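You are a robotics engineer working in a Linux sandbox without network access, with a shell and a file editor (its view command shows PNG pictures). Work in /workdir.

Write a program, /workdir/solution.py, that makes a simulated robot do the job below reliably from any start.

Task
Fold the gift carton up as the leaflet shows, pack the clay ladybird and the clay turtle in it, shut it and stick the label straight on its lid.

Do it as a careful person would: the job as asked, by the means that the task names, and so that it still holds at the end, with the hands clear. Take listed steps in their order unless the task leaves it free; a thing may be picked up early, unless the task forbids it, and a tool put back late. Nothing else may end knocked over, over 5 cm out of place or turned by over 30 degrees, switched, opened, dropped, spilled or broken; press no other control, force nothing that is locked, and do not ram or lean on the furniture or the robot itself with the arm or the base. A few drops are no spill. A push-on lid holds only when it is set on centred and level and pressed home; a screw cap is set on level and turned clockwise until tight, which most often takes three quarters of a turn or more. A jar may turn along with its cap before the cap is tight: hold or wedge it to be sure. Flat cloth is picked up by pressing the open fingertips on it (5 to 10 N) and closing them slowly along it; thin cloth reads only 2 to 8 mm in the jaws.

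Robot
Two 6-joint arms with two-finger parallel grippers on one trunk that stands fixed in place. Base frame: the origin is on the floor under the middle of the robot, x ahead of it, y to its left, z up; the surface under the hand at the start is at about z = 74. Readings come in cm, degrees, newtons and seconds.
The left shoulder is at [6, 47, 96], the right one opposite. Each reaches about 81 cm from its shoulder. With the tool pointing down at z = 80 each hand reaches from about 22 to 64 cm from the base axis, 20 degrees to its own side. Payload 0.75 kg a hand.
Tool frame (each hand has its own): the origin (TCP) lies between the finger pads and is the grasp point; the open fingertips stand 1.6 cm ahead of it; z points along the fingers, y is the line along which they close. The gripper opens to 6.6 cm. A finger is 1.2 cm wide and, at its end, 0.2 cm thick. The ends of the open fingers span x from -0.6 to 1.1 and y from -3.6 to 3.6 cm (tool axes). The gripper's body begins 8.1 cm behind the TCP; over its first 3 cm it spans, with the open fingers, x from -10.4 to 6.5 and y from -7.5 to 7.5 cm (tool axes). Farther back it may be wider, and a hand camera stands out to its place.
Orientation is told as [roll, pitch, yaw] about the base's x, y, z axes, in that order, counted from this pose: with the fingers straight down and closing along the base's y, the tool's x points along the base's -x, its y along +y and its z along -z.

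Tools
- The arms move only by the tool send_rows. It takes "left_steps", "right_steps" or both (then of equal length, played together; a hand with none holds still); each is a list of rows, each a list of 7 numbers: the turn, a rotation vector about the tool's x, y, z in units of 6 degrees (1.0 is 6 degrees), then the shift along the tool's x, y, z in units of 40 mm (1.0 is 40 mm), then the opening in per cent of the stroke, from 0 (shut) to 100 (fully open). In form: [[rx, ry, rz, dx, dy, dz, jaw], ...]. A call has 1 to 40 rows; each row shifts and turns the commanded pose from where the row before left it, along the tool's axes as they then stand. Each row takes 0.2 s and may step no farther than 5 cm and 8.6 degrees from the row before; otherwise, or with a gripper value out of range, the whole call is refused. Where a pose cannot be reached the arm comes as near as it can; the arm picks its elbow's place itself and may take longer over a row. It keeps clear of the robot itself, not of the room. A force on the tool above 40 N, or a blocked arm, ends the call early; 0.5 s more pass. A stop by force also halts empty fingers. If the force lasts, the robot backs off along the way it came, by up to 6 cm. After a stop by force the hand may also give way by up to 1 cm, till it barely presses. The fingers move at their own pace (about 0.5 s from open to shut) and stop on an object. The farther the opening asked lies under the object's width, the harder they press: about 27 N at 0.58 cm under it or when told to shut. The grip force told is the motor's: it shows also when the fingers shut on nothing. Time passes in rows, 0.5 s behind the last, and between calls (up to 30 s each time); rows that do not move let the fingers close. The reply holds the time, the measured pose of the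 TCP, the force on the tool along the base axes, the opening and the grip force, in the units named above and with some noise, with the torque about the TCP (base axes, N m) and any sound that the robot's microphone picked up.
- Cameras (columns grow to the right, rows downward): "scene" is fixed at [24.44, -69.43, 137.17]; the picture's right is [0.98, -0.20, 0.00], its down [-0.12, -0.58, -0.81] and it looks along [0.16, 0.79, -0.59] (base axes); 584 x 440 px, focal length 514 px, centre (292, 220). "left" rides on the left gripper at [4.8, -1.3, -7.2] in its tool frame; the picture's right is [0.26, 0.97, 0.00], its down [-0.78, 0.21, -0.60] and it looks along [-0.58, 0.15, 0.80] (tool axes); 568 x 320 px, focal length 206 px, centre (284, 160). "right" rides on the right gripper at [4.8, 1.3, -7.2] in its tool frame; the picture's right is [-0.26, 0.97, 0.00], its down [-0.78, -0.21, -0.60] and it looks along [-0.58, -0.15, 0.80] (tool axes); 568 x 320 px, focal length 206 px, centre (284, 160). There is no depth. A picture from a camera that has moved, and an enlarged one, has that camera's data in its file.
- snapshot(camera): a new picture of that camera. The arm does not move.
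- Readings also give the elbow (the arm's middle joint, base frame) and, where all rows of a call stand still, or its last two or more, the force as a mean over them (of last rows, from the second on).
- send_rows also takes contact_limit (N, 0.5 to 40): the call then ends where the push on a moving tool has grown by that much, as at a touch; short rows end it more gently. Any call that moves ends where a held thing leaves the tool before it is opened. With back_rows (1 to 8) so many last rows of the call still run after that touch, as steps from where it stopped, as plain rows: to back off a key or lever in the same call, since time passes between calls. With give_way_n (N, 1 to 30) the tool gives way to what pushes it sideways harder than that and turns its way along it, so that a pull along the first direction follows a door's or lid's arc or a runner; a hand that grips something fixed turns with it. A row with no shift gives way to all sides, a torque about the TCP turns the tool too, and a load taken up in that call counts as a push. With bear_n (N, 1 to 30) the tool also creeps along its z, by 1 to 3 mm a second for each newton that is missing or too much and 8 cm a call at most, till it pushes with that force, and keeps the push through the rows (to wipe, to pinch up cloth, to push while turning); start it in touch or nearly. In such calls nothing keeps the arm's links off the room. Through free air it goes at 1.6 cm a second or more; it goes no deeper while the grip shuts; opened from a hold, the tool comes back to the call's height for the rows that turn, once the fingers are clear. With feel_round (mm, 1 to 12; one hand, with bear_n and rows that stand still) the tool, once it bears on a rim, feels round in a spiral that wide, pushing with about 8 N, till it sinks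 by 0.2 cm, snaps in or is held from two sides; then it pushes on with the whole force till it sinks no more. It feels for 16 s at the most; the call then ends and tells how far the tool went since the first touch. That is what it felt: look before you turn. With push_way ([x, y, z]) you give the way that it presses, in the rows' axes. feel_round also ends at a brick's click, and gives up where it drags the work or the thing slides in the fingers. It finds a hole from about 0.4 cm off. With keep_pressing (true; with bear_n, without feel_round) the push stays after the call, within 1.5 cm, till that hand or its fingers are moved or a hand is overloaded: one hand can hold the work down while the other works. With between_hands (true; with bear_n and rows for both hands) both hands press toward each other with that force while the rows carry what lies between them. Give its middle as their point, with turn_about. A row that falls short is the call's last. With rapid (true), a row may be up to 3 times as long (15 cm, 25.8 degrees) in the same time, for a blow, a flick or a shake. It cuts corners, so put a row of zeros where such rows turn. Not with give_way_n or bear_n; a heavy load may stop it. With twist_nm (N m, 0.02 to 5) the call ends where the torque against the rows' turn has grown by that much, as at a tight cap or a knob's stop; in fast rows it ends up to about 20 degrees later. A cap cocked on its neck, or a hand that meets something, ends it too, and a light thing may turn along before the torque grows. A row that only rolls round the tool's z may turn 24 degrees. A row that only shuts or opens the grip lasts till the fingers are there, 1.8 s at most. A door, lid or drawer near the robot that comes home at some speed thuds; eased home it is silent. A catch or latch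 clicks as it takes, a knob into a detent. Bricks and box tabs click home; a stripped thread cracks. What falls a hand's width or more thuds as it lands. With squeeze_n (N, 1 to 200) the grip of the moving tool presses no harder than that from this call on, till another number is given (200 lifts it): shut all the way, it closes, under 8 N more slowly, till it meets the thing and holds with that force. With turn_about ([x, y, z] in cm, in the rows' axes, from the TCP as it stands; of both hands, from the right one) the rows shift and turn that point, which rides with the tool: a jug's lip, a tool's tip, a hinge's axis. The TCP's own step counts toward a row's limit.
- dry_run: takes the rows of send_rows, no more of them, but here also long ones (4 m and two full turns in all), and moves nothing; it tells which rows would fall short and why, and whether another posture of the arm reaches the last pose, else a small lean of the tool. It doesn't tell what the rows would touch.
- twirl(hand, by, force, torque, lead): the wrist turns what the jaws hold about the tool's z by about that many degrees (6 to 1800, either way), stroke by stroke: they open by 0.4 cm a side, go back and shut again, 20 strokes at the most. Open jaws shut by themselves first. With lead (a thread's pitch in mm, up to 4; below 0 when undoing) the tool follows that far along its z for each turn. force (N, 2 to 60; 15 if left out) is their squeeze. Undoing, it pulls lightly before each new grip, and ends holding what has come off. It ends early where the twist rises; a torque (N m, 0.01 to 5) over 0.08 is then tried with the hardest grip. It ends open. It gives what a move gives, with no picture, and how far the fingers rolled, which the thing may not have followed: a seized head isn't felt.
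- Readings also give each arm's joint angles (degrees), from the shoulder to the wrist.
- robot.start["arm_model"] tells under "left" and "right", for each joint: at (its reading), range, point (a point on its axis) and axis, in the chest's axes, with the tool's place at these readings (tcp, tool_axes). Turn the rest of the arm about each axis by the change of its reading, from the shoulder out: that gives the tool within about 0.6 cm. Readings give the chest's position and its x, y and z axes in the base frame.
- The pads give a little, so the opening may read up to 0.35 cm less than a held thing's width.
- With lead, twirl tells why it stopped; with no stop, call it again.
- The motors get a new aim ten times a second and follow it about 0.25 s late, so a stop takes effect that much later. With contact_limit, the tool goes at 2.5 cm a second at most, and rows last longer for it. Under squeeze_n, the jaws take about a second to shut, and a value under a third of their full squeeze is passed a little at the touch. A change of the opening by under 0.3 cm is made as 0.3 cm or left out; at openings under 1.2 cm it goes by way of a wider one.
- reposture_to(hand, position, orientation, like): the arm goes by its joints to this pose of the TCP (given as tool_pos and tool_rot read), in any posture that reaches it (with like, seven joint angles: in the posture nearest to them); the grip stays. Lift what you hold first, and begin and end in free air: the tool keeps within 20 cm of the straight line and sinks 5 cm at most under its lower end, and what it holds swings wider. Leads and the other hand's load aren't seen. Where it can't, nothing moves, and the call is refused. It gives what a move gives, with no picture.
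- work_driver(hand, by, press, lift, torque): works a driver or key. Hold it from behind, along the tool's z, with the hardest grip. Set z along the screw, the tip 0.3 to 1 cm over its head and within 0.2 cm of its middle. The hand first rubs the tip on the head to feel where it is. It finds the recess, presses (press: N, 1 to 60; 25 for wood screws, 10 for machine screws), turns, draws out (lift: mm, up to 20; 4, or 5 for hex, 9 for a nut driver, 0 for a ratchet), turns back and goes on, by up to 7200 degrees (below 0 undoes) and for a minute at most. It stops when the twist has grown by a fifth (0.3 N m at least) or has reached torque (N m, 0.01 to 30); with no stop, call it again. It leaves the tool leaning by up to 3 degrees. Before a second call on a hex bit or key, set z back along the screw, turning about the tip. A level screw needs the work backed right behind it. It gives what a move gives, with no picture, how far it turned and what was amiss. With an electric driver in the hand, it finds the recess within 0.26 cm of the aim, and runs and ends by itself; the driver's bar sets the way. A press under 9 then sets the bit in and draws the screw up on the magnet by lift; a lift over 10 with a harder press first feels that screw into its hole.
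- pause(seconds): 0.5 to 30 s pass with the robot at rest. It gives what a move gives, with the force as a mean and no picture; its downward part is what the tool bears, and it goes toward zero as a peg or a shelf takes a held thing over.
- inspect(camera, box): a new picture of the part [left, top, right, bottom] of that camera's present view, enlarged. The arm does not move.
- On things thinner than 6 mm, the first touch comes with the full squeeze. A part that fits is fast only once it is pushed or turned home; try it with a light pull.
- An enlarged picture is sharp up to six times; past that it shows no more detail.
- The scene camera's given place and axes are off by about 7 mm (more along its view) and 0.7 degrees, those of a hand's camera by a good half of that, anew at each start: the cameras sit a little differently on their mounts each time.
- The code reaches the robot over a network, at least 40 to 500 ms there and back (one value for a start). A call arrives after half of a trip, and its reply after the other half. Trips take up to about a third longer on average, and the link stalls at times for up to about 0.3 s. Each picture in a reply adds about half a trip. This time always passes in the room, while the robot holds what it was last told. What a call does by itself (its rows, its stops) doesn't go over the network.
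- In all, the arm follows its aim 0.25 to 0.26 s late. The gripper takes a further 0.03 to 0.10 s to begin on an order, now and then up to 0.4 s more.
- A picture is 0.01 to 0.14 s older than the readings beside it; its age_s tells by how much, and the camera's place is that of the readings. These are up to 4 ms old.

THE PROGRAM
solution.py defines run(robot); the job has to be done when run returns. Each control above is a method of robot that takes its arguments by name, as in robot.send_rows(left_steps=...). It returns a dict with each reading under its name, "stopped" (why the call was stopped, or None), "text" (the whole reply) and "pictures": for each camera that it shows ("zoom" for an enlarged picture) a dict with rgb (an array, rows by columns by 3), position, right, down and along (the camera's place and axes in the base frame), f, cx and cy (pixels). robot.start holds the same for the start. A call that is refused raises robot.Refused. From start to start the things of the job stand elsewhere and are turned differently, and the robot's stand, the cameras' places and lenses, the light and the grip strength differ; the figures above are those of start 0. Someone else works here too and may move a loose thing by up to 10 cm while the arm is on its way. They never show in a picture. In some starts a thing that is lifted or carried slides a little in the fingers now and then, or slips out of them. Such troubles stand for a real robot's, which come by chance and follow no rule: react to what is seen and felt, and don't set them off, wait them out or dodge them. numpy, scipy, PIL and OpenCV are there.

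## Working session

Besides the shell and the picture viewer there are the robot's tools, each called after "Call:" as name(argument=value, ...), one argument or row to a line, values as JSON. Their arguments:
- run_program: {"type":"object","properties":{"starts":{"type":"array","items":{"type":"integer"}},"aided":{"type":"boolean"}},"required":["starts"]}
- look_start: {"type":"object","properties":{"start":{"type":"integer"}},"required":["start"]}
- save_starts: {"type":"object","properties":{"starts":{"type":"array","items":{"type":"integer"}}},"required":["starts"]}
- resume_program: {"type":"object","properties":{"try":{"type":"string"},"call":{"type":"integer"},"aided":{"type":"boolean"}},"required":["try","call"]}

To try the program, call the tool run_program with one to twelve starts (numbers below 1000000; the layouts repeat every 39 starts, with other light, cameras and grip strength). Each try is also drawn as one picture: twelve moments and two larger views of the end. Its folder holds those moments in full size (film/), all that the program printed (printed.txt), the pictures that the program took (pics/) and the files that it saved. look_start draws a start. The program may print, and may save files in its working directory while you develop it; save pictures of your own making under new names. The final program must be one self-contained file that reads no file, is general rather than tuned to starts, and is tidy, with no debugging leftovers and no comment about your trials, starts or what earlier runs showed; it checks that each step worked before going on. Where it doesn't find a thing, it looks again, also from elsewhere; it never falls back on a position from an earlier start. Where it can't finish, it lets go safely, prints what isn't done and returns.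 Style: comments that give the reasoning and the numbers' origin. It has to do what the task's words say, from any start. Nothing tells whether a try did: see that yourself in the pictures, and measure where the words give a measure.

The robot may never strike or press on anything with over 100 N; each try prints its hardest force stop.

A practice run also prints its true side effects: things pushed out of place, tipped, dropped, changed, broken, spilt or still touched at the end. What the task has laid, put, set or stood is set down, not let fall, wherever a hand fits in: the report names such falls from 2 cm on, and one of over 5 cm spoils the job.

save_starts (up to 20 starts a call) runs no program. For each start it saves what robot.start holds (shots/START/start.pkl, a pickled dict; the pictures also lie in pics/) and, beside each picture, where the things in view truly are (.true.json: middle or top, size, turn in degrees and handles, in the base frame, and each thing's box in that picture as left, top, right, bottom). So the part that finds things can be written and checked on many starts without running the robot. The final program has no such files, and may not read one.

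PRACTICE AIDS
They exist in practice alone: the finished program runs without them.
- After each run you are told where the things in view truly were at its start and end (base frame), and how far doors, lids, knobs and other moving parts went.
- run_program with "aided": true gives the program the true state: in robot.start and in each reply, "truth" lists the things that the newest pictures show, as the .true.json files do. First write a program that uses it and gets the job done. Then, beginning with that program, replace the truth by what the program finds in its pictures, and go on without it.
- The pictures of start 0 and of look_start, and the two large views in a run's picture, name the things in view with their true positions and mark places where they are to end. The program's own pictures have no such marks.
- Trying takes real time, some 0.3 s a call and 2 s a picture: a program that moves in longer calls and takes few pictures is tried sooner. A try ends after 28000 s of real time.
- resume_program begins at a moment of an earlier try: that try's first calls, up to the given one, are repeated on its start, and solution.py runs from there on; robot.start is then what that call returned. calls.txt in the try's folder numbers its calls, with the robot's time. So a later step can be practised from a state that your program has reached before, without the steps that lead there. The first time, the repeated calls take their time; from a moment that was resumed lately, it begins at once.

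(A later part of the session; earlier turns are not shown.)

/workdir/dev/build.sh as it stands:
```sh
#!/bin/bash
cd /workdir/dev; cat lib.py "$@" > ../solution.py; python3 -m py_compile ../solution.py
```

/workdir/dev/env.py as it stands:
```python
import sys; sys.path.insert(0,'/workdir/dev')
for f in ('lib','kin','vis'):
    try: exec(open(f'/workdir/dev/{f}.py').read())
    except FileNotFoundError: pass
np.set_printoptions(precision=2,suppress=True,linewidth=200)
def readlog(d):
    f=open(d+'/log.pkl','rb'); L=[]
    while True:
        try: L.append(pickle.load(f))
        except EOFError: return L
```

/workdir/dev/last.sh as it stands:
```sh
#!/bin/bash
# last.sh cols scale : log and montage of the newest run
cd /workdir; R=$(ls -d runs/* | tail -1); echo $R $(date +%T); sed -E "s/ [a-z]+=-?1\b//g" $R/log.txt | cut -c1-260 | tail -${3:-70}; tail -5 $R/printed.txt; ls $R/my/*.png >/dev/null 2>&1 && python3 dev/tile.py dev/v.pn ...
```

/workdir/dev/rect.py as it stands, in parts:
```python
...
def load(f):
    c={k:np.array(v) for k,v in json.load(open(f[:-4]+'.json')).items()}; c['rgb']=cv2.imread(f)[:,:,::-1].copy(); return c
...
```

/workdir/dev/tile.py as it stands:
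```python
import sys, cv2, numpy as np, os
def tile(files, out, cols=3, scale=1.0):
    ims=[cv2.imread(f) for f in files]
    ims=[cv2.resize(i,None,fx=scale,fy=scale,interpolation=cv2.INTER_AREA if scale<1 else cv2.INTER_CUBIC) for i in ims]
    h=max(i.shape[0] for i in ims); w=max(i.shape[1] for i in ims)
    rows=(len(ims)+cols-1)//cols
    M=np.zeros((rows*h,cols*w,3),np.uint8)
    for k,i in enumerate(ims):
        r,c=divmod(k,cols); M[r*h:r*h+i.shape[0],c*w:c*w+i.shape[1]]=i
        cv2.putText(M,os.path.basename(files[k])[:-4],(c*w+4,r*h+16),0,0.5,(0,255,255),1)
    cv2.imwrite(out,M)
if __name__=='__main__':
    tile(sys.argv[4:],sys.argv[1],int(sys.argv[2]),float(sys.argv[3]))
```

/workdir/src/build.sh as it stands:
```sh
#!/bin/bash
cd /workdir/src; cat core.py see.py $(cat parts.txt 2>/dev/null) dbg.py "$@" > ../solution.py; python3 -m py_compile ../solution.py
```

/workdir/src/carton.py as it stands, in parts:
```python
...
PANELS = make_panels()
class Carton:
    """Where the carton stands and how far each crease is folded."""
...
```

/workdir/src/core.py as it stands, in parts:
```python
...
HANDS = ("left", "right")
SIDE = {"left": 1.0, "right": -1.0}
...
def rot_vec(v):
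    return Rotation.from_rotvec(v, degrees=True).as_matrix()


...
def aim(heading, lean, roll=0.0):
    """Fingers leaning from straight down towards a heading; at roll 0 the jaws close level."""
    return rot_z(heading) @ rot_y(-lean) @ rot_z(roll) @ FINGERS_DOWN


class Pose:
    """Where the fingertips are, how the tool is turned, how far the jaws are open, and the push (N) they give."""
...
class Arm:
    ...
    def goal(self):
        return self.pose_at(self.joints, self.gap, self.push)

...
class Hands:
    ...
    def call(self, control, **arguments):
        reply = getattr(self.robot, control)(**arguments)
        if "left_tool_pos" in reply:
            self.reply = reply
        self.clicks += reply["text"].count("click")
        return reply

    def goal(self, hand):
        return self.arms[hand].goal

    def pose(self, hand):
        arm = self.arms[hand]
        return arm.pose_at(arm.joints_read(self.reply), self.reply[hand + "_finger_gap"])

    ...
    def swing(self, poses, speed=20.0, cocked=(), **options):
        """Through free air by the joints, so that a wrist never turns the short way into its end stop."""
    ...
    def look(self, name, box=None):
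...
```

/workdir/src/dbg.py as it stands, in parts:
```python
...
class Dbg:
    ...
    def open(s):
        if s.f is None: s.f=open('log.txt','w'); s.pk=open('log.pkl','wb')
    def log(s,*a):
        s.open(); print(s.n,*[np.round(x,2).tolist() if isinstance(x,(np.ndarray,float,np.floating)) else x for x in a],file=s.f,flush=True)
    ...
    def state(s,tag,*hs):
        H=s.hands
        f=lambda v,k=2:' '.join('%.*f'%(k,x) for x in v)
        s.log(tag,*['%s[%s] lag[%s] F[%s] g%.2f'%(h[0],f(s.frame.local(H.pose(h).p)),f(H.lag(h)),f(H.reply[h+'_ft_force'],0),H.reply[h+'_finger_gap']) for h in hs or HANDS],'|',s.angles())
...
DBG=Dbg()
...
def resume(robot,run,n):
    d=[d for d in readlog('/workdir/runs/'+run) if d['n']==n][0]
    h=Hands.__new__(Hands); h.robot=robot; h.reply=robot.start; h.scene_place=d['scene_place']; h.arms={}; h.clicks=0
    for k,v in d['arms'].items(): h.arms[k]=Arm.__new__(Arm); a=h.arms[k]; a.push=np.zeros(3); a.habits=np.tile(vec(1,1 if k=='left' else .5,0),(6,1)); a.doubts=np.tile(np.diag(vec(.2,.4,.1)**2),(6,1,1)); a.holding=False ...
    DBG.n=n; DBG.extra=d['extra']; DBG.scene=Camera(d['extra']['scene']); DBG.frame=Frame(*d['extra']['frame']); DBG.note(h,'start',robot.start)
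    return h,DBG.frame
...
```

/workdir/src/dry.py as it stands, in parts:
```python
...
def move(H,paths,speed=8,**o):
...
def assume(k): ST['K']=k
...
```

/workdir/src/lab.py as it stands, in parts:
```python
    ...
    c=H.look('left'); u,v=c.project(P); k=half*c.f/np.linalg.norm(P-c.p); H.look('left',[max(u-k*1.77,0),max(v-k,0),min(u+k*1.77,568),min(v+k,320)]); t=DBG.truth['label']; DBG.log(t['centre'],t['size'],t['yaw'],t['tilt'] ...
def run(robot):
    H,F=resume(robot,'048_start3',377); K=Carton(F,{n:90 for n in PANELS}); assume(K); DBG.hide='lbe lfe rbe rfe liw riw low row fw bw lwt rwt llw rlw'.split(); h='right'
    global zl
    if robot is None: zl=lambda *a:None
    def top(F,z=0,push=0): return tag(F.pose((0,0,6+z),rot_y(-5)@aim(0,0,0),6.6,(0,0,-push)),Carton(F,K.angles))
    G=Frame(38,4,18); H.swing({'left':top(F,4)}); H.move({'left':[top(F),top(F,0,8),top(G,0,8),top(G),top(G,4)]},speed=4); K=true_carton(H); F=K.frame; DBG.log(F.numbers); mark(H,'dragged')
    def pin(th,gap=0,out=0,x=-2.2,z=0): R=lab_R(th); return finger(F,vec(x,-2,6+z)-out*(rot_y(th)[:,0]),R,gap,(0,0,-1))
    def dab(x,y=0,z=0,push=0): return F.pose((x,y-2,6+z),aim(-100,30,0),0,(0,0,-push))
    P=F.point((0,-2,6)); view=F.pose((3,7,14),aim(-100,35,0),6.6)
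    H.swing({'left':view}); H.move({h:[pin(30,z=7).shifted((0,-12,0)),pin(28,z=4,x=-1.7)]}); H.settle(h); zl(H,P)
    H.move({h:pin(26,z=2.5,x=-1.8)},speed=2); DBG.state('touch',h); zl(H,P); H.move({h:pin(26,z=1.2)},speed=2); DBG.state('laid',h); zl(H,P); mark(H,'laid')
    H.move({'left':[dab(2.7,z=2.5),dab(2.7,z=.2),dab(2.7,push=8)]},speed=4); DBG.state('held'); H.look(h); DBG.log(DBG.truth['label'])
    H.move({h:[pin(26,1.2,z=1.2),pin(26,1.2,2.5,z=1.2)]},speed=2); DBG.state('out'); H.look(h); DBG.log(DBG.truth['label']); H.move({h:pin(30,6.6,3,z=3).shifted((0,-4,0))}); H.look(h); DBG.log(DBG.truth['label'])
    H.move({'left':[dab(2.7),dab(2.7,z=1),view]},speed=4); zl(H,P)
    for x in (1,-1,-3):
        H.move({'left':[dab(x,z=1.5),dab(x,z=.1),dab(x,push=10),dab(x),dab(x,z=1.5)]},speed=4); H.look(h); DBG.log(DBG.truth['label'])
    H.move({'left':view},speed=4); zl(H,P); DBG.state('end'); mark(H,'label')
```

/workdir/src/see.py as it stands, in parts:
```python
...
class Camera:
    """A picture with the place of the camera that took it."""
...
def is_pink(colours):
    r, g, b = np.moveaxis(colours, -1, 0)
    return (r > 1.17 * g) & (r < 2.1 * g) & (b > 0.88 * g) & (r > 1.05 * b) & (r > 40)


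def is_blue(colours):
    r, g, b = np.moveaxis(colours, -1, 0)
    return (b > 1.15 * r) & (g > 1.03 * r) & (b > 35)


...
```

```bash
cd /workdir; dev/last.sh 4 0.6
```

```text
runs/050_start3 15:49:31
384 [37.5, 3.5, 18.62, 0.0, 0.0]
385 MARK dragged
391 [38.4, 1.7, 83.3] [5.0, 7.5, 0.0] -72.0 33 [81.3, 85.3]
392 touch r[-1.65 -2.08 8.58] lag[0.17 -0.03 0.08] F[0 -0 5] g0.04 | lid=92 tf=88
394 [38.6, 1.7, 82.4] [5.0, 7.5, 0.0] -72.0 25 [80.8, 84.0]
395 laid r[-2.24 -2.12 7.15] lag[-0.00 -0.13 -0.05] F[2 2 4] g0.04 | lid=92 tf=88
397 [38.2, 1.6, 81.6] [5.0, 7.5, 0.0] -72.0 11 [80.7, 82.5]
398 MARK laid
399 held l[2.58 -1.96 6.38] lag[-0.13 -0.00 0.38] F[0 -0 18] g0.00 r[-2.32 -2.16 7.00] lag[-0.06 -0.19 -0.20] F[1 1 3] g0.04 | lid=92 tf=88
400 {'name': 'label', 'centre': [38.1, 1.5, 81.5], 'size': [5.0, 7.5, 0.0], 'yaw': -72.0, 'tilt': 15, 'foot_top_z': [80.6, 82.4]}
401 out l[2.57 -1.97 6.37] lag[-0.13 -0.02 0.37] F[-0 -1 18] g0.00 r[-4.07 -2.11 8.69] lag[0.14 -0.06 -0.14] F[5 6 -8] g1.22 | lid=92 tf=88
402 {'name': 'label', 'centre': [38.0, 1.4, 81.2], 'size': [5.0, 7.5, 0.0], 'yaw': -72.0, 'tilt': 14, 'foot_top_z': [80.6, 81.8]}
404 {'name': 'label', 'centre': [38.0, 1.4, 81.2], 'size': [5.0, 7.5, 0.0], 'yaw': -72.0, 'tilt': 13, 'foot_top_z': [80.6, 81.8]}
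407 [38.0, 1.4, 80.6] [5.0, 7.5, 0.0] -72.0 3 [80.4, 80.8]
409 {'name': 'label', 'centre': [38.0, 1.4, 80.6], 'size': [5.0, 7.5, 0.0], 'yaw': -72.0, 'tilt': 3, 'foot_top_z': [80.4, 80.8]}
411 {'name': 'label', 'centre': [38.0, 1.4, 80.6], 'size': [5.0, 7.5, 0.0], 'yaw': -72.0, 'tilt': 3, 'foot_top_z': [80.4, 80.8]}
413 {'name': 'label', 'centre': [38.0, 1.4, 80.6], 'size': [5.0, 7.5, 0.0], 'yaw': -72.0, 'tilt': 3, 'foot_top_z': [80.4, 80.8]}
416 [38.0, 1.4, 80.6] [5.0, 7.5, 0.0] -72.0 3 [80.4, 80.8]
416 end l[2.85 7.01 13.85] lag[-0.14 -0.04 -0.15] F[9 -6 -2] g6.59 r[-4.45 -6.04 13.33] lag[0.05 -0.24 -0.03] F[2 3 -5] g6.59 | lid=92 tf=88 C-0.0,-0.1,0.1 y-1 t0
417 MARK label
```

View /workdir/dev/v.png

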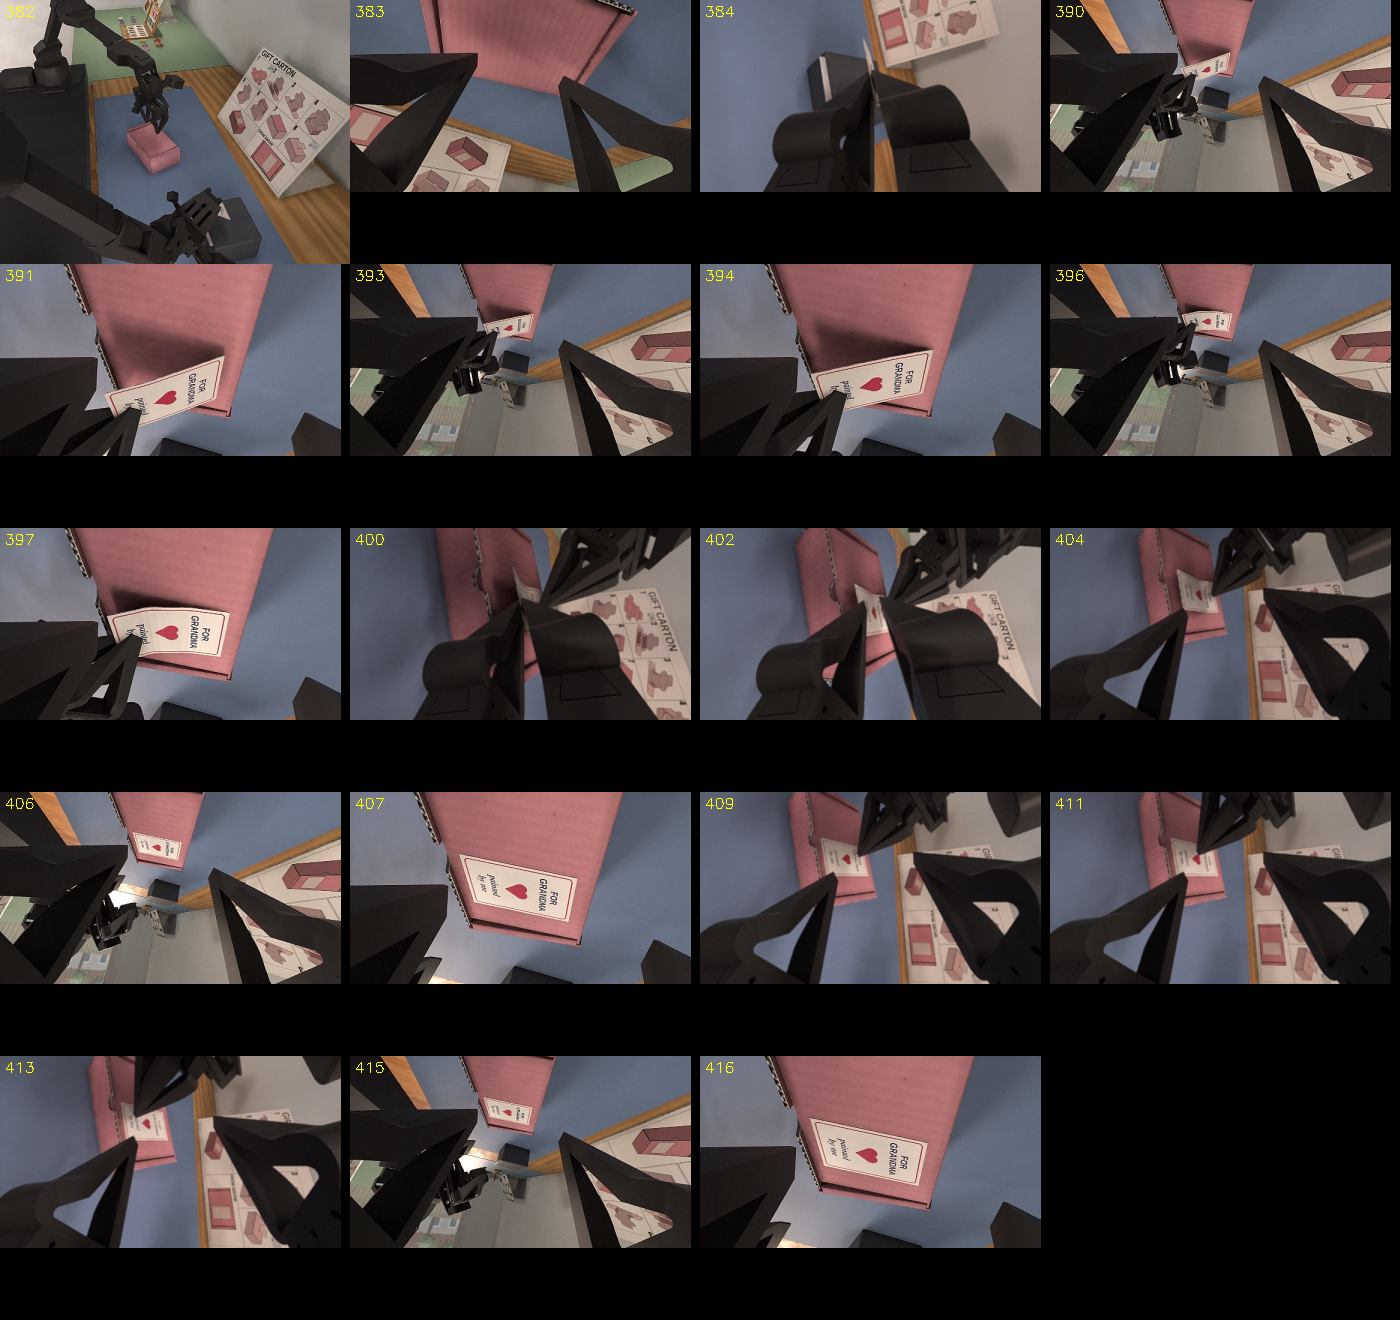

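```bash
cd /workdir/src && tail -1 ../runs/050_start3/calls.txt; cp lab.py lab050.py; python3 - <<'E'
s=open('lab.py').read(); s=s[:s.index('def run')]+'''def run(robot):
    H,F=resume(robot,'050_start3',417); K=Carton(F,{n:90 for n in PANELS}); assume(K); DBG.hide='lbe lfe rbe rfe liw riw low row fw bw lwt rwt llw rlw'.split()
    def side(h,out=0,push=0,up=0): s=SIDE[h]; return F.pose((4,s*(8.5+out),3+up),aim(-90*s,55,0),0,(0,-s*push,0))
    H.swing({'left':side('left',4,0,8)}); H.swing({'right':side('right',4,0,10)},cocked=['right'])
    H.move({h:[side(h,2),side(h),side(h,0,5),side(h,0,5,9)] for h in HANDS},speed=4); H.call('pause',seconds=5); H.look('scene'); DBG.state('up'); DBG.log(DBG.truth['label'])
    H.move({h:[Pose(H.goal(h).p,rot_vec(F.R[:,1]*-a)@H.goal(h).R,0,H.goal(h).push) for a in (25,50)] for h in HANDS},speed=4); H.call('pause',seconds=5); H.look('scene'); H.look('left'); H.look('right'); DBG.state('up'); DBG.log(DBG.truth['label'])
'''
open('lab.py','w').write(s)
E
cat g.py lab.py > x18.py; Q=1 python3 dry.py x18.py 0,0; ./build.sh x18.py
```

```text
418 912.8 s pause
1 L116 [-28, 15, 133, -108, 37, 142] [52, 22, 126, -17, -36, 120]
2 L116 [-28, 15, 133, -108, 37, 142] [28, 41, 78, -118, -67, 70]
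3 L117 [-33, 16, 126, -107, 33, 135] [32, 43, 76, -117, -63, 72]
4 L118 l JUMP [ -49.   19.  138.  173.   45. -122.], l UNREACH [ -49.   19.  138.  173.   45. -122.], [-49, 19, 138, 173, 45, -122] [35, 35, 104, -69, -45, -14]
```

```bash
cd /workdir/src && sed -i "s/H.swing({'left':side('left',4,0,8)})/H.swing({'left':side('left',4,0,8)},cocked=['left'])/; s/\[Pose(H.goal(h).p,rot_vec(F.R\[:,1\]\*-a)@H.goal(h).R,0,H.goal(h).push) for a in (25,50)\]/[Pose(H.goal(h).p,H.goal(h).R@rot_z(a*SIDE[h]),0,H.goal(h).push) for a in (25,50)]/; s/aim(-90\*s,55,0),0,(0,-s/aim(-90*s,62,0),0,(0,-s/" lab.py; cat g.py lab.py > x18.py; Q=1 python3 dry.py x18.py 0,0; ./build.sh x18.py
```

```text
1 L116 [-30, -10, 115, 10, 14, 23] [52, 22, 126, -17, -36, 120]
2 L116 [-26, 18, 135, 62, -46, -27] [52, 22, 126, -17, -36, 120]
3 L116 [-26, 18, 135, 62, -46, -27] [26, 43, 80, -111, -69, 64]
4 L117 [-31, 19, 129, 61, -41, -32] [30, 45, 77, -109, -66, 65]
5 L118 [-31, 19, 129, 60, -41, 19] [30, 45, 78, -109, -66, 14]
```

Call:
resume_program(
  try="050_start3",
  call=418,
  aided=true,
)

```text
start 3: the program ran to its end; ended at 949 s after 12 calls; force stops 0; side effects: none; picture: runs/051_start3/film.png
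truly, at the start (base frame, cm): gift carton middle [33.5, 0.1, 74.7], turned -90.0 degrees; clay ladybird middle [50.1, 21.9, 75.5], turned -81.0 degrees; gift carton inside top [33.9, 0.1, 74.9], turned -90.0 degrees; clay turtle middle [49.0, 34.8, 75.5], turned -90.0 degrees; label middle [43.9, -32.0, 82.1], turned -90.0 degrees; gift carton right outer wall middle [33.4, -11.2, 74.7], turned to 0.0 degrees (shut 90.0, open 0.0); gift carton right wall top middle [33.4, -14.5, 74.7], turned to -0.0 degrees (shut 90.0, open 0.0); gift carton right inner wall middle [33.4, -17.7, 74.7], turned to -0.0 degrees (shut 90.0, open 0.0); gift carton right front ear middle [25.7, -10.0, 74.7], turned to -0.0 degrees (shut 90.0, open 0.0); gift carton right back ear middle [41.1, -10.1, 74.7], turned to 0.0 degrees (shut 90.0, open 0.0); gift carton front wall middle [25.7, 0.1, 74.7], turned to 0.0 degrees (shut 90.0, open 0.0); gift carton back wall middle [41.4, 0.0, 74.7], turned to -0.0 degrees (shut 90.0, open 0.0); blue craft board middle [41.0, 0.0, 74.3], turned -90.0 degrees; gift carton left inner wall middle [33.6, 17.8, 74.7], turned to -0.0 degrees (shut 90.0, open 0.0); gift carton right lid wing middle [49.0, -9.3, 74.7], turned to 0.0 degrees (shut 90.0, open 0.0); gift carton left wall top middle [33.5, 14.6, 74.7], turned to -0.0 degrees (shut 90.0, open 0.0)
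truly, at the end (base frame, cm): label middle [41.0, 2.8, 80.6], turned -69.0 degrees; gift carton left wall top middle [37.3, 12.3, 80.7], turned to 85.9 degrees (shut 90.0, open 0.0); gift carton right wall top middle [43.3, -2.6, 80.6], turned to 93.7 degrees (shut 90.0, open 0.0); gift carton left inner wall middle [37.5, 11.9, 77.8], turned to 93.4 degrees (shut 90.0, open 0.0); gift carton left outer wall middle [37.2, 12.6, 77.7], turned to 89.6 degrees (shut 90.0, open 0.0); gift carton lid middle [40.3, 4.8, 80.4], turned to 91.5 degrees (shut 90.0, open 0.0); gift carton right inner wall middle [43.1, -2.3, 77.7], turned to 85.6 degrees (shut 90.0, open 0.0); gift carton right outer wall middle [43.4, -2.9, 77.7], turned to 89.6 degrees (shut 90.0, open 0.0); gift carton front wall middle [35.7, 3.0, 77.7], turned to 89.3 degrees (shut 90.0, open 0.0); gift carton back wall middle [44.8, 6.6, 77.7], turned to 91.1 degrees (shut 90.0, open 0.0); blue craft board middle [40.9, 0.1, 74.3], turned -90.0 degrees; label feeder middle [48.4, -32.0, 78.3], turned -90.0 degrees; leaflet middle [76.3, -1.9, 87.3], turned -87.0 degrees
truly, parts that move: gift carton right outer wall turns from 90 (shut) to 0 (open) degrees: 0 at the start, 0 to 89.6 on the way, 89.6 at the end; gift carton right wall top turns from 90 (shut) to 0 (open) degrees: -0 at the start, -0 to 93.8 on the way, 93.7 at the end; gift carton right inner wall turns from 90 (shut) to 0 (open) degrees: -0 at the start, -0 to 85.6 on the way, 85.6 at the end; gift carton right front ear turns from 90 (shut) to 0 (open) degrees: -0 at the start, -0 to -0 on the way, -0 at the end; gift carton right back ear turns from 90 (shut) to 0 (open) degrees: 0 at the start, 0 to 0 on the way, 0 at the end;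 gift carton front wall turns from 90 (shut) to 0 (open) degrees: 0 at the start, 0 to 89.3 on the way, 89.3 at the end; gift carton back wall turns from 90 (shut) to 0 (open) degrees: -0 at the start, -0 to 91.3 on the way, 91.1 at the end; gift carton left inner wall turns from 90 (shut) to 0 (open) degrees: -0 at the start, -0 to 93.4 on the way, 93.4 at the end
```

```bash
cd /workdir && dev/last.sh 2 0.8
```

```text
runs/051_start3 15:54:12
424 up l[2.94 7.82 12.20] lag[-0.78 -0.98 0.20] F[1 -1 -8] g0.00 r[2.21 -5.37 12.58] lag[-2.70 2.39 0.58] F[4 4 -6] g0.00 | lid=92
424 {'name': 'label', 'centre': [41.0, 2.8, 80.6], 'size': [5.0, 7.5, 0.0], 'yaw': -69.0, 'tilt': 3, 'foot_top_z': [80.4, 80.8]}
429 up l[3.03 7.66 12.48] lag[-0.65 -1.11 0.48] F[3 -3 -3] g0.00 r[2.44 -5.31 12.80] lag[-2.49 2.52 0.80] F[5 3 -4] g0.00 | lid=92
429 {'name': 'label', 'centre': [41.0, 2.8, 80.6], 'size': [5.0, 7.5, 0.0], 'yaw': -69.0, 'tilt': 3, 'foot_top_z': [80.4, 80.8]}
```

```bash
cd /workdir/src && sed -i "s/F.pose((4,s\*(8.5+out),3+up)/F.pose((1.3,s*(8.5+out),2.2+up)/; s/side(h,0,5),side(h,0,5,9)/side(h,0,4),side(h,0,4,9)/" lab.py; cat g.py lab.py > x18.py; python3 dry.py x18.py 0,0; ./build.sh x18.py
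```

```text
(no output)
```

Call:
resume_program(
  try="050_start3",
  call=418,
  aided=true,
)

```text
start 3: the program ran to its end; ended at 949 s after 12 calls; force stops 0; side effects: none; picture: runs/052_start3/film.png
truly, at the start (base frame, cm): gift carton middle [33.5, 0.1, 74.7], turned -90.0 degrees; clay ladybird middle [50.1, 21.9, 75.5], turned -81.0 degrees; gift carton inside top [33.9, 0.1, 74.9], turned -90.0 degrees; clay turtle middle [49.0, 34.8, 75.5], turned -90.0 degrees; label middle [43.9, -32.0, 82.1], turned -90.0 degrees; gift carton right outer wall middle [33.4, -11.2, 74.7], turned to 0.0 degrees (shut 90.0, open 0.0); gift carton right wall top middle [33.4, -14.5, 74.7], turned to -0.0 degrees (shut 90.0, open 0.0); gift carton right inner wall middle [33.4, -17.7, 74.7], turned to -0.0 degrees (shut 90.0, open 0.0); gift carton right front ear middle [25.7, -10.0, 74.7], turned to -0.0 degrees (shut 90.0, open 0.0); gift carton right back ear middle [41.1, -10.1, 74.7], turned to 0.0 degrees (shut 90.0, open 0.0); gift carton front wall middle [25.7, 0.1, 74.7], turned to 0.0 degrees (shut 90.0, open 0.0); gift carton back wall middle [41.4, 0.0, 74.7], turned to -0.0 degrees (shut 90.0, open 0.0); blue craft board middle [41.0, 0.0, 74.3], turned -90.0 degrees; gift carton left inner wall middle [33.6, 17.8, 74.7], turned to -0.0 degrees (shut 90.0, open 0.0); gift carton right lid wing middle [49.0, -9.3, 74.7], turned to 0.0 degrees (shut 90.0, open 0.0); gift carton left wall top middle [33.5, 14.6, 74.7], turned to -0.0 degrees (shut 90.0, open 0.0)
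truly, at the end (base frame, cm): label middle [41.5, 2.5, 80.6], turned -70.0 degrees; gift carton left wall top middle [38.1, 12.0, 80.7], turned to 86.0 degrees (shut 90.0, open 0.0); gift carton right wall top middle [43.6, -3.0, 80.6], turned to 93.7 degrees (shut 90.0, open 0.0); gift carton left outer wall middle [38.0, 12.4, 77.7], turned to 89.5 degrees (shut 90.0, open 0.0); gift carton left inner wall middle [38.2, 11.7, 77.8], turned to 93.3 degrees (shut 90.0, open 0.0); gift carton right inner wall middle [43.5, -2.6, 77.7], turned to 85.6 degrees (shut 90.0, open 0.0); gift carton right outer wall middle [43.7, -3.3, 77.7], turned to 89.6 degrees (shut 90.0, open 0.0); gift carton lid middle [40.9, 4.5, 80.4], turned to 91.5 degrees (shut 90.0, open 0.0); gift carton front wall middle [36.2, 2.8, 77.7], turned to 89.3 degrees (shut 90.0, open 0.0); blue craft board middle [40.9, 0.1, 74.3], turned -90.0 degrees; label feeder middle [48.4, -32.0, 78.3], turned -90.0 degrees; leaflet middle [76.3, -1.9, 87.3], turned -87.0 degrees
truly, parts that move: gift carton right outer wall turns from 90 (shut) to 0 (open) degrees: 0 at the start, 0 to 90.5 on the way, 89.6 at the end; gift carton right wall top turns from 90 (shut) to 0 (open) degrees: -0 at the start, -0 to 93.8 on the way, 93.7 at the end; gift carton right inner wall turns from 90 (shut) to 0 (open) degrees: -0 at the start, -0 to 85.6 on the way, 85.6 at the end; gift carton right front ear turns from 90 (shut) to 0 (open) degrees: -0 at the start, -0 to -0 on the way, -0 at the end; gift carton right back ear turns from 90 (shut) to 0 (open) degrees: 0 at the start, 0 to 0 on the way, 0 at the end; gift carton front wall turns from 90 (shut) to 0 (open) degrees: 0 at the start, 0 to 89.3 on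 the way, 89.3 at the end; gift carton back wall turns from 90 (shut) to 0 (open) degrees: -0 at the start, -0 to 91.3 on the way, 91.1 at the end; gift carton left inner wall turns from 90 (shut) to 0 (open) degrees: -0 at the start, -0 to 93.3 on the way, 93.3 at the end
```

```bash
cd /workdir && dev/last.sh 2 0.8
```

```text
runs/052_start3 15:57:14
424 up l[1.08 8.60 10.94] lag[-0.24 0.03 -0.26] F[2 4 -8] g0.00 r[1.46 -8.63 11.50] lag[0.19 -0.07 0.30] F[8 -3 -6] g0.00 | lid=92 tf=88 C1.0,-0.1,5.7 y1 t10
424 {'name': 'label', 'centre': [38.1, 1.5, 86.1], 'size': [5.0, 7.5, 0.0], 'yaw': -71.0, 'tilt': 12, 'foot_top_z': [85.2, 87.0]}
429 up l[0.51 8.02 11.54] lag[-0.59 -0.71 0.34] F[2 0 -3] g0.00 r[0.20 -6.15 11.94] lag[-1.79 1.87 0.74] F[7 4 -4] g0.00 | lid=92
429 {'name': 'label', 'centre': [41.5, 2.5, 80.6], 'size': [5.0, 7.5, 0.0], 'yaw': -70.0, 'tilt': 3, 'foot_top_z': [80.4, 80.8]}
```

```bash
cd /workdir; for r in 042 025; do sed -E "s/ [a-z]+=-?[12]\b//g; s/ F\[[^]]*\]//g" runs/${r}_start3/log.txt | cut -c1-200; done; sed -E "s/ [a-z]+=-?[12]\b//g; s/ F\[[^]]*\]//g" runs/041_start3/log.txt | cut -c1-200 | head -9
```

```text
170 MARK up
171 over r[-0.70 -6.27 6.03] lag[-0.05 0.12 0.26] g6.33 | bw=88 rbe=101 rfe=98 riw=13 row=87 rwt=76 C0.2,0.3,0.1 y3 t0
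172 near r[-0.22 -7.67 1.88] lag[0.30 0.14 0.62] g1.26 | bw=88 fw=77 rbe=91 rfe=91 riw=106 row=90 rwt=70 C0.2,0.3,0.1 y3 t0
173 pinched r[-0.27 -7.79 1.83] lag[0.25 0.02 0.57] g0.93 | bw=88 fw=77 rbe=90 rfe=90 riw=112 row=90 rwt=68 C0.1,0.3,0.1 y3 t0
175 alone l[1.91 7.83 8.76] lag[-0.05 -0.07 -0.04] g3.00 r[-0.39 -7.91 1.81] lag[0.11 0.07 0.11] g0.85 | fw=77 rbe=90 rfe=90 riw=112 row=90 rwt=68 C0.2,0.3,0.3 y2 t1
177 nudged l[-5.93 4.63 4.28] lag[-0.63 0.13 -0.22] g0.00 r[-0.29 -8.13 1.80] lag[0.21 -0.16 0.10] g0.85 | bw=87 fw=78 rbe=90 rfe=90 riw=112 row=90 rwt=68 C0.9,-0.0,0.2 y-2 t0
178 square l[-6.90 4.45 8.97] lag[0.10 -0.04 -0.03] g0.00 r[-0.29 -8.12 1.81] lag[0.21 -0.15 0.11] g0.85 | bw=87 fw=79 rbe=90 rfe=90 riw=112 row=90 rwt=68 C0.9,-0.1,0.2 y-2 t0
182 lifted l[-2.33 21.93 3.95] lag[-0.01 0.16 0.06] g4.00 r[-0.48 -8.13 6.05] lag[0.02 -0.16 -0.15] g0.85 | bw=87 fw=80 rbe=90 rfe=90 riw=111 row=90 rwt=69 C0.5,-0.0,4.8 y0 t3
184 down l[-2.38 17.55 4.01] lag[-0.10 0.17 -0.21] g4.00 r[-0.66 -8.04 1.77] lag[-0.16 -0.07 0.07] g0.81 | bw=87 fw=80 liw=4 low=8 lwt=4 rbe=90 rfe=90 riw=110 row=90 rwt=70 C0.3,0.1,0.5 y0 t2
185 raised l[-1.99 7.08 11.52] lag[0.04 0.10 -0.12] g4.00 | fw=80 liw=5 low=84 lwt=6 rbe=90 rfe=90 riw=110 row=90 rwt=70 C0.3,0.1,0.5 y-1 t3
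186 free l[-2.14 18.91 13.15] lag[0.01 0.21 -0.21] g4.00 | bw=87 fw=80 rbe=90 rfe=90 riw=110 row=90 rwt=70 C0.3,0.1,0.5 y-1 t2
188 MARK up
189 over l[-0.69 6.26 5.91] lag[-0.04 -0.13 0.13] g6.33 | fw=80 liw=12 low=89 lwt=78 rbe=90 rfe=89 riw=109 row=90 rwt=71 C0.4,0.1,0.3 y-1 t1
190 near l[-0.31 7.76 1.93] lag[0.21 -0.04 0.66] g1.55 | fw=80 liw=95 low=89 lwt=76 rbe=90 rfe=90 riw=109 row=90 rwt=71 C0.4,0.1,0.1 y-1 t0
191 pinched l[-0.29 7.94 1.88] lag[0.23 0.14 0.61] g1.04 | fw=80 liw=108 low=90 lwt=70 rbe=90 rfe=90 riw=109 row=90 rwt=71 C0.4,0.1,0.1 y-1 t0
192 MARK both
194 eased l[-0.28 8.04 1.85] lag[0.22 0.07 0.35] g0.89 | fw=81 liw=104 low=90 lwt=76 rbe=90 rfe=90 riw=109 row=90 rwt=71 C0.4,0.1,0.1 y-1 t0
195 drag l[-0.28 8.02 0.94] lag[0.22 0.05 0.34] g0.96 | fw=81 liw=104 low=90 lwt=76 rbe=90 rfe=90 riw=109 row=90 rwt=71 C0.4,0.1,0.1 y-1 t0
196 opened l[-0.41 7.88 0.73] lag[0.09 -0.09 0.13] g2.04 | fw=81 liw=104 low=90 lwt=75 rbe=90 rfe=89 riw=108 row=90 rwt=73 C0.4,0.1,0.3 y-1 t1
197 out l[-2.49 8.28 8.24] lag[-0.19 0.02 -0.15] g2.04 | fw=81 liw=104 low=90 lwt=75 rbe=89 rfe=89 riw=107 row=90 rwt=73 C0.4,0.1,0.3 y-1 t1
199 !! ['heard: click']
199 pressed l[-1.58 8.15 6.22] lag[-0.08 0.35 -0.08] g0.00 | fw=81 liw=98 low=89 lwt=81 rbe=89 rfe=89 riw=107 row=90 rwt=73 C0.4,0.1,0.1 y-1 t0
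200 off l[-1.42 8.02 8.72] lag[0.08 0.22 -0.28] g0.00 | fw=87 liw=98 low=90 lwt=82 rbe=89 rfe=89 riw=105 row=90 rwt=75 C0.4,0.1,0.3 y-1 t1
203 eased r[-0.54 -7.84 1.74] lag[-0.04 0.13 0.24] g0.93 | bw=88 fw=87 lwt=82 rbe=89 rfe=89 riw=105 row=90 rwt=76 C0.3,0.3,0.4 y0 t1
204 drag r[-0.51 -7.82 0.91] lag[-0.02 0.15 0.31] g0.96 | bw=88 fw=88 lwt=82 rbe=89 rfe=89 riw=105 row=90 rwt=75 C0.4,0.3,0.1 y0 t0
205 opened r[-0.56 -7.73 0.81] lag[-0.06 0.24 0.21] g1.96 | bw=88 fw=88 lwt=82 rbe=89 rfe=89 riw=105 row=90 rwt=74 C0.4,0.2,0.1 y0 t0
206 out r[-2.37 -8.20 8.45] lag[-0.08 0.05 0.06] g1.96 | bw=88 fw=88 lwt=82 rbe=89 rfe=89 riw=105 row=90 rwt=74 C0.4,0.2,0.1 y0 t0
208 !! ['heard: click']
208 pressed r[-1.52 -8.26 6.04] lag[-0.01 -0.46 -0.26] g0.00 | bw=89 fw=89 lwt=82 rbe=89 rfe=89 riw=85 row=90 rwt=95 C0.4,0.2,0.5 y0 t2
209 off r[-1.36 -7.95 9.12] lag[0.14 -0.15 0.12] g0.00 | bw=89 fw=89 lwt=82 rbe=89 rfe=89 riw=85 row=90 rwt=95 C0.3,-0.0,0.2 y0 t0
213 end l[-1.71 16.25 13.84] lag[-0.27 0.41 -0.16] g0.00 r[-2.21 -15.92 14.00] lag[-0.06 -0.16 0.00] g0.00 | fw=89 liw=98 low=90 lwt=82 riw=85 row=90 rwt=95 C0.0,0.0,0.2 y-1 t0
214 MARK sides
28 pre l[1.33 0.98 1.39] lag[-0.17 -0.02 -0.11] g0.00 r[8.04 -12.43 3.60] lag[-0.28 -0.39 -0.94] g6.59 |  C-0.0,0.1,0.1 y0 t0
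31 [-0.09, -1.17, -0.23, -0.55, 0.01, 0.61]
34 held l[1.35 1.34 0.21] lag[-0.15 0.34 -0.19] g0.00 r[8.23 -11.89 4.68] lag[-0.08 0.14 0.14] g6.59 |  C-0.1,0.1,0.1 y0 t0
35 touch l[1.27 1.44 0.19] lag[-0.22 0.45 -0.21] g0.00 r[7.65 -10.75 2.96] lag[-0.66 0.29 -0.07] g6.59 |  C-0.1,0.3,0.1 y0 t0
36 a20 r[7.42 -10.35 4.70] lag[-0.89 0.40 0.10] g6.59 | rbe=20 C-0.2,0.3,0.1 y0 t0
37 a40 r[7.36 -9.42 6.19] lag[-0.94 0.52 0.20] g6.59 | rbe=43 C-0.2,0.3,0.1 y0 t0
39 under r[8.68 -9.69 3.29] lag[-0.33 0.34 0.26] g6.59 | rbe=18 C-0.2,0.3,0.1 y0 t0
40 wedged r[9.55 -5.61 3.06] lag[-0.72 0.22 -0.05] g6.59 | bw=10 rbe=31 C-0.2,0.3,0.1 y0 t0
41 w20 r[8.70 -5.57 4.04] lag[-0.83 0.22 -0.71] g6.59 | bw=25 rbe=33 C-0.2,0.3,0.1 y0 t0
42 w40 r[5.76 -5.71 5.41] lag[-1.01 0.04 -0.22] g6.59 | bw=52 rbe=24 C-0.2,0.3,0.1 y0 t0
43 w62 r[3.30 -6.76 5.22] lag[-0.83 -0.25 -0.21] g6.59 | bw=68 rbe=19 rlw=-3 C-0.2,0.3,0.1 y0 t0
44 gripped r[6.53 -6.89 3.75] lag[-0.39 -0.39 -0.20] g0.22 | bw=58 rbe=5 C-0.5,0.3,0.1 y-2 t0
50 MARK gripped
51 lifted r[11.17 -9.44 8.50] lag[-0.08 -0.23 -0.54] g0.18 | bw=29 rbe=6 C5.8,0.4,6.7 y-23 t2
58 both l[-0.82 9.44 8.96] lag[0.02 -0.08 -0.19] g0.26 r[11.26 -9.49 8.74] lag[0.01 -0.27 -0.30] g0.18 | bw=35 rbe=6 C6.0,0.4,7.5 y-23 t9
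59 MARK both
60 (34, 80, 0, 7, -15) l[1.21 7.78 11.45] lag[-0.39 0.02 -0.23] g0.30 r[11.71 -8.61 9.09] lag[-0.34 -0.24 -0.47] g0.22 | bw=40 fw=70 rbe=4 C5.6,0.4,6.6 y-16 t5
61 (34, 150, -4, 7, -5) l[4.63 6.37 9.13] lag[-0.31 -0.23 0.09] g0.30 r[12.55 -7.13 8.93] lag[-0.68 -0.04 -0.87] g0.22 | bw=45 fw=136 lbe=-8 C5.1,0.4,6.1 y-5 t8
66 (34, 75, -4, 7, -5) l[-0.73 7.00 10.31] lag[-0.37 -0.02 -0.51] g0.26 r[12.85 -7.08 9.09] lag[-0.38 0.02 -0.71] g0.22 | bw=38 fw=72 rbe=3 C5.2,0.4,6.0 y-5 t4
67 (90, 72, 15, 3, 0) l[-0.04 6.63 9.63] lag[-0.66 0.13 -0.65] g0.26 r[11.12 -6.24 7.20] lag[-0.42 0.16 -0.10] g0.22 | bw=82 fw=77 rbe=4 C5.0,0.8,3.9 y-1 t11
68 (150, 68, 55, 2, 0) l[6.08 6.34 13.25] lag[-1.13 -0.21 -0.79] g0.26 r[10.09 -6.52 6.44] lag[0.03 -0.10 0.00] g0.22 | bw=135 fw=77 lid=-5 row=-4 C6.8,0.6,5.6 y-1 t45
73 (88, 88, 0, 2, 0) l[0.13 6.41 6.57] lag[-0.24 -0.09 -0.18] g0.26 r[10.12 -6.34 6.31] lag[-0.46 0.07 -0.13] g0.18 | bw=88 fw=89 rbe=5 C5.2,0.6,1.8 y0 t2
74 (88, 88, 0, 0, 0) l[0.29 6.18 5.14] lag[-0.08 -0.32 0.39] g0.26 r[10.42 -6.41 4.53] lag[-0.16 0.01 0.08] g0.18 | bw=88 fw=90 rbe=6 C5.3,0.5,0.2 y1 t0
78 free l[-5.26 12.70 8.92] lag[-0.29 -0.00 -0.30] g4.96 r[5.02 -7.08 4.51] lag[-0.05 -0.03 0.06] g0.18 | bw=88 rbe=6 C0.0,0.0,0.2 y0 t0
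79 MARK walls
160 held l[2.72 7.63 3.31] lag[-0.17 0.10 -0.22] g0.18 | bw=72 fw=77 C-0.1,-0.3,0.1 y-1 t0
162 tilted l[4.18 7.93 4.12] lag[0.04 0.03 0.09] g0.18 r[-2.20 -21.32 2.29] lag[0.13 -0.05 0.10] g4.07 | bw=71 C0.6,-0.1,1.9 y1 t19
164 down l[1.81 8.26 2.63] lag[-0.15 0.36 -0.17] g0.18 r[-2.38 -17.66 3.20] lag[-0.02 -0.10 -0.09] g4.07 | bw=87 fw=77 riw=3 row=7 rwt=4 C0.4,0.1,0.3 y3 t1
165 raised r[-2.43 -7.02 11.41] lag[0.04 -0.19 0.01] g4.07 | bw=87 rfe=98 riw=5 row=85 rwt=6 C0.3,0.1,0.4 y3 t2
166 free r[-2.44 -18.84 13.21] lag[-0.03 -0.15 -0.10] g4.07 | bw=87 fw=77 C0.3,0.2,0.3 y3 t1
168 MARK up
169 over r[-0.66 -6.23 6.04] lag[-0.01 0.16 0.26] g6.33 | rbe=101 rfe=98 riw=13 row=88 rwt=75 C0.2,0.3,0.2 y3 t0
170 !! ['stopped in row 9 (right hand): the held thing left the tool; the commanded pose is now the measured one']
173 near r[-0.21 -7.67 1.91] lag[0.30 0.14 0.65] g1.33 | fw=77 rbe=89 rfe=90 riw=108 row=90 rwt=67 C0.2,0.3,0.2 y3 t0
```

```bash
cd /workdir/src
cat env.py; cat > /tmp/c1.py <<'E'
import sys; sys.path.insert(0,'/workdir/src')
from env import *
import json
lay=pickle.load(open('/workdir/dev/lay.pkl','rb')); print(type(lay),list(lay[3].keys())[:30] if isinstance(lay[3],dict) else lay[3])
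R=[]
for s in range(39):
    st=pickle.load(open(f'/workdir/shots/{s}/start.pkl','rb'))
    for h in HANDS:
        c=Camera(st['pictures'][h]); im=cv2.blur(c.rgb,(3,3)); p=im[is_pink(im)&(im[...,0]>90)]; b=im[is_blue(im)]; f=im[250:,:200].reshape(-1,3); f=f[f.max(1)<60]
        if len(p)<500 or len(b)<500: continue
        q=lambda x:[np.median(x[:,0]/x[:,1]),np.median(x[:,2]/x[:,1]),np.median(x.max(1))]
        R.append(q(p)+q(b)+q(f+.1))
R=np.array(R); np.set_printoptions(precision=2,suppress=True,linewidth=150); print(len(R)); print(np.percentile(R,[0,10,50,90,100],axis=0)); print(np.percentile(np.c_[R[:,0]/R[:,3],R[:,1]/R[:,4],R[:,6]/R[:,3],R[:,7]/R[:,4]],[0,10,50,90,100],axis=0))
E
python3 /tmp/c1.py
```

```text
import sys,os
for f in ['core.py','see.py']+(open('/workdir/src/parts.txt').read().split() if os.path.exists('/workdir/src/parts.txt') else [])+['dbg.py']: exec(compile(open('/workdir/src/'+f).read(),f,'exec'))
np.set_printoptions(precision=2,suppress=True,linewidth=200)
<class 'dict'> ['gift carton', 'clay ladybird', 'gift carton inside', 'clay turtle', 'label', 'gift carton right outer wall', 'gift carton right wall top', 'gift carton right inner wall', 'gift carton right front ear', 'gift carton right back ear', 'gift carton front wall', 'gift carton back wall', 'blue craft board', 'gift carton left inner wall', 'gift carton right lid wing', 'gift carton left wall top']
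78
[[  1.31   0.93 134.56   0.79   1.08  88.78   0.91   0.81  15.66]
 [  1.36   0.98 148.3    0.81   1.15 103.01   0.97   0.89  21.07]
 [  1.4    1.03 170.56   0.85   1.2  118.17   1.03   0.96  25.54]
 [  1.45   1.08 201.83   0.88   1.26 146.1    1.1    1.02  33.48]
 [  1.54   1.13 253.44   0.94   1.28 188.33   1.2    1.1   38.88]]
[[1.53 0.85 1.14 0.74]
 [1.63 0.85 1.18 0.77]
 [1.67 0.86 1.22 0.8 ]
 [1.7  0.87 1.25 0.83]
 [1.71 0.88 1.28 0.86]]
```

```bash
cd /workdir/src && python3 - <<'E'
import pickle,numpy as np
lay=pickle.load(open('/workdir/dev/lay.pkl','rb'))
for s in range(39):
    d=lay[s]; C=np.array(d['gift carton']['centre'][:2])
    print(s,'C%.0f,%.0f'%tuple(C),*['%s(%.0f,%.0f|dy%.0f a%.0f)'%(n[5],*d[n]['centre'][:2],d[n]['centre'][1]-C[1],d[n]['yaw']) for n in('clay ladybird','clay turtle') if n in d],end=' ;  ' if s%2==0 else '\n')
E
```

```text
0 C29,2 l(40,40|dy38 a72) t(26,33|dy31 a55) ;  1 C33,10 l(31,47|dy37 a-174) t(47,37|dy28 a174)
2 C33,-2 l(47,24|dy26 a162) t(36,30|dy32 a124) ;  3 C34,0 l(50,22|dy22 a-81) t(49,35|dy35 a-90)
4 C34,15 l(46,38|dy23 a106) t(39,54|dy38 a-89) ;  5 C29,3 l(38,27|dy24 a-131) t(50,28|dy25 a53)
6 C33,2 l(50,31|dy30 a91) t(45,21|dy19 a161) ;  7 C34,-2 l(56,30|dy32 a-11) t(43,20|dy22 a55)
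8 C34,6 l(53,28|dy22 a159) t(42,32|dy26 a-28) ;  9 C28,6 l(41,27|dy21 a63) t(37,37|dy31 a150)
10 C28,2 l(44,30|dy28 a177) t(36,30|dy28 a96) ;  11 C33,-6 l(36,19|dy25 a61) t(37,31|dy37 a-62)
12 C28,9 l(38,27|dy18 a-87) t(48,39|dy30 a72) ;  13 C34,13 l(52,50|dy37 a93) t(32,44|dy31 a-57)
14 C34,3 l(35,42|dy39 a-45) t(46,24|dy22 a156) ;  15 C29,-5 l(31,20|dy25 a59) t(49,26|dy31 a128)
16 C34,11 l(44,37|dy27 a9) t(32,46|dy35 a-103) ;  17 C34,13 l(54,38|dy25 a-155) t(51,29|dy16 a-142)
18 C39,-0 l(48,20|dy21 a30) t(52,38|dy38 a23) ;  19 C28,-4 l(37,24|dy28 a-30) t(32,35|dy39 a-32)
20 C34,13 l(52,43|dy30 a138) t(38,52|dy38 a102) ;  21 C34,9 l(54,34|dy26 a-157) t(40,47|dy39 a-40)
22 C29,13 l(43,40|dy28 a-118) t(42,50|dy37 a44) ;  23 C29,-3 l(43,33|dy36 a-10) t(37,24|dy27 a35)
24 C29,6 l(32,46|dy40 a153) t(42,40|dy34 a177) ;  25 C28,-6 l(50,14|dy20 a121) t(49,26|dy32 a55)
26 C34,5 l(50,32|dy27 a-129) t(50,23|dy19 a-160) ;  27 C29,13 l(48,34|dy21 a-73) t(34,38|dy25 a-106)
28 C33,4 l(33,33|dy28 a56) t(53,39|dy35 a125) ;  29 C34,-2 l(51,19|dy21 a64) t(54,29|dy31 a-77)
30 C29,-2 l(48,28|dy30 a53) t(50,18|dy20 a88) ;  31 C29,13 l(35,52|dy39 a52) t(44,46|dy34 a-61)
32 C39,-1 l(42,28|dy29 a-66) t(58,37|dy38 a53) ;  33 C34,0 l(50,32|dy32 a-21) t(51,16|dy16 a-72)
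34 C39,1 l(55,38|dy37 a79) t(59,20|dy19 a49) ;  35 C29,-5 l(42,32|dy37 a-106) t(29,33|dy38 a-77)
36 C34,-2 l(55,20|dy22 a11) t(40,32|dy34 a98) ;  37 C34,-2 l(48,23|dy25 a95) t(37,35|dy37 a6)
38 C29,8 l(43,28|dy20 a-81) t(50,37|dy29 a12) ;  
```

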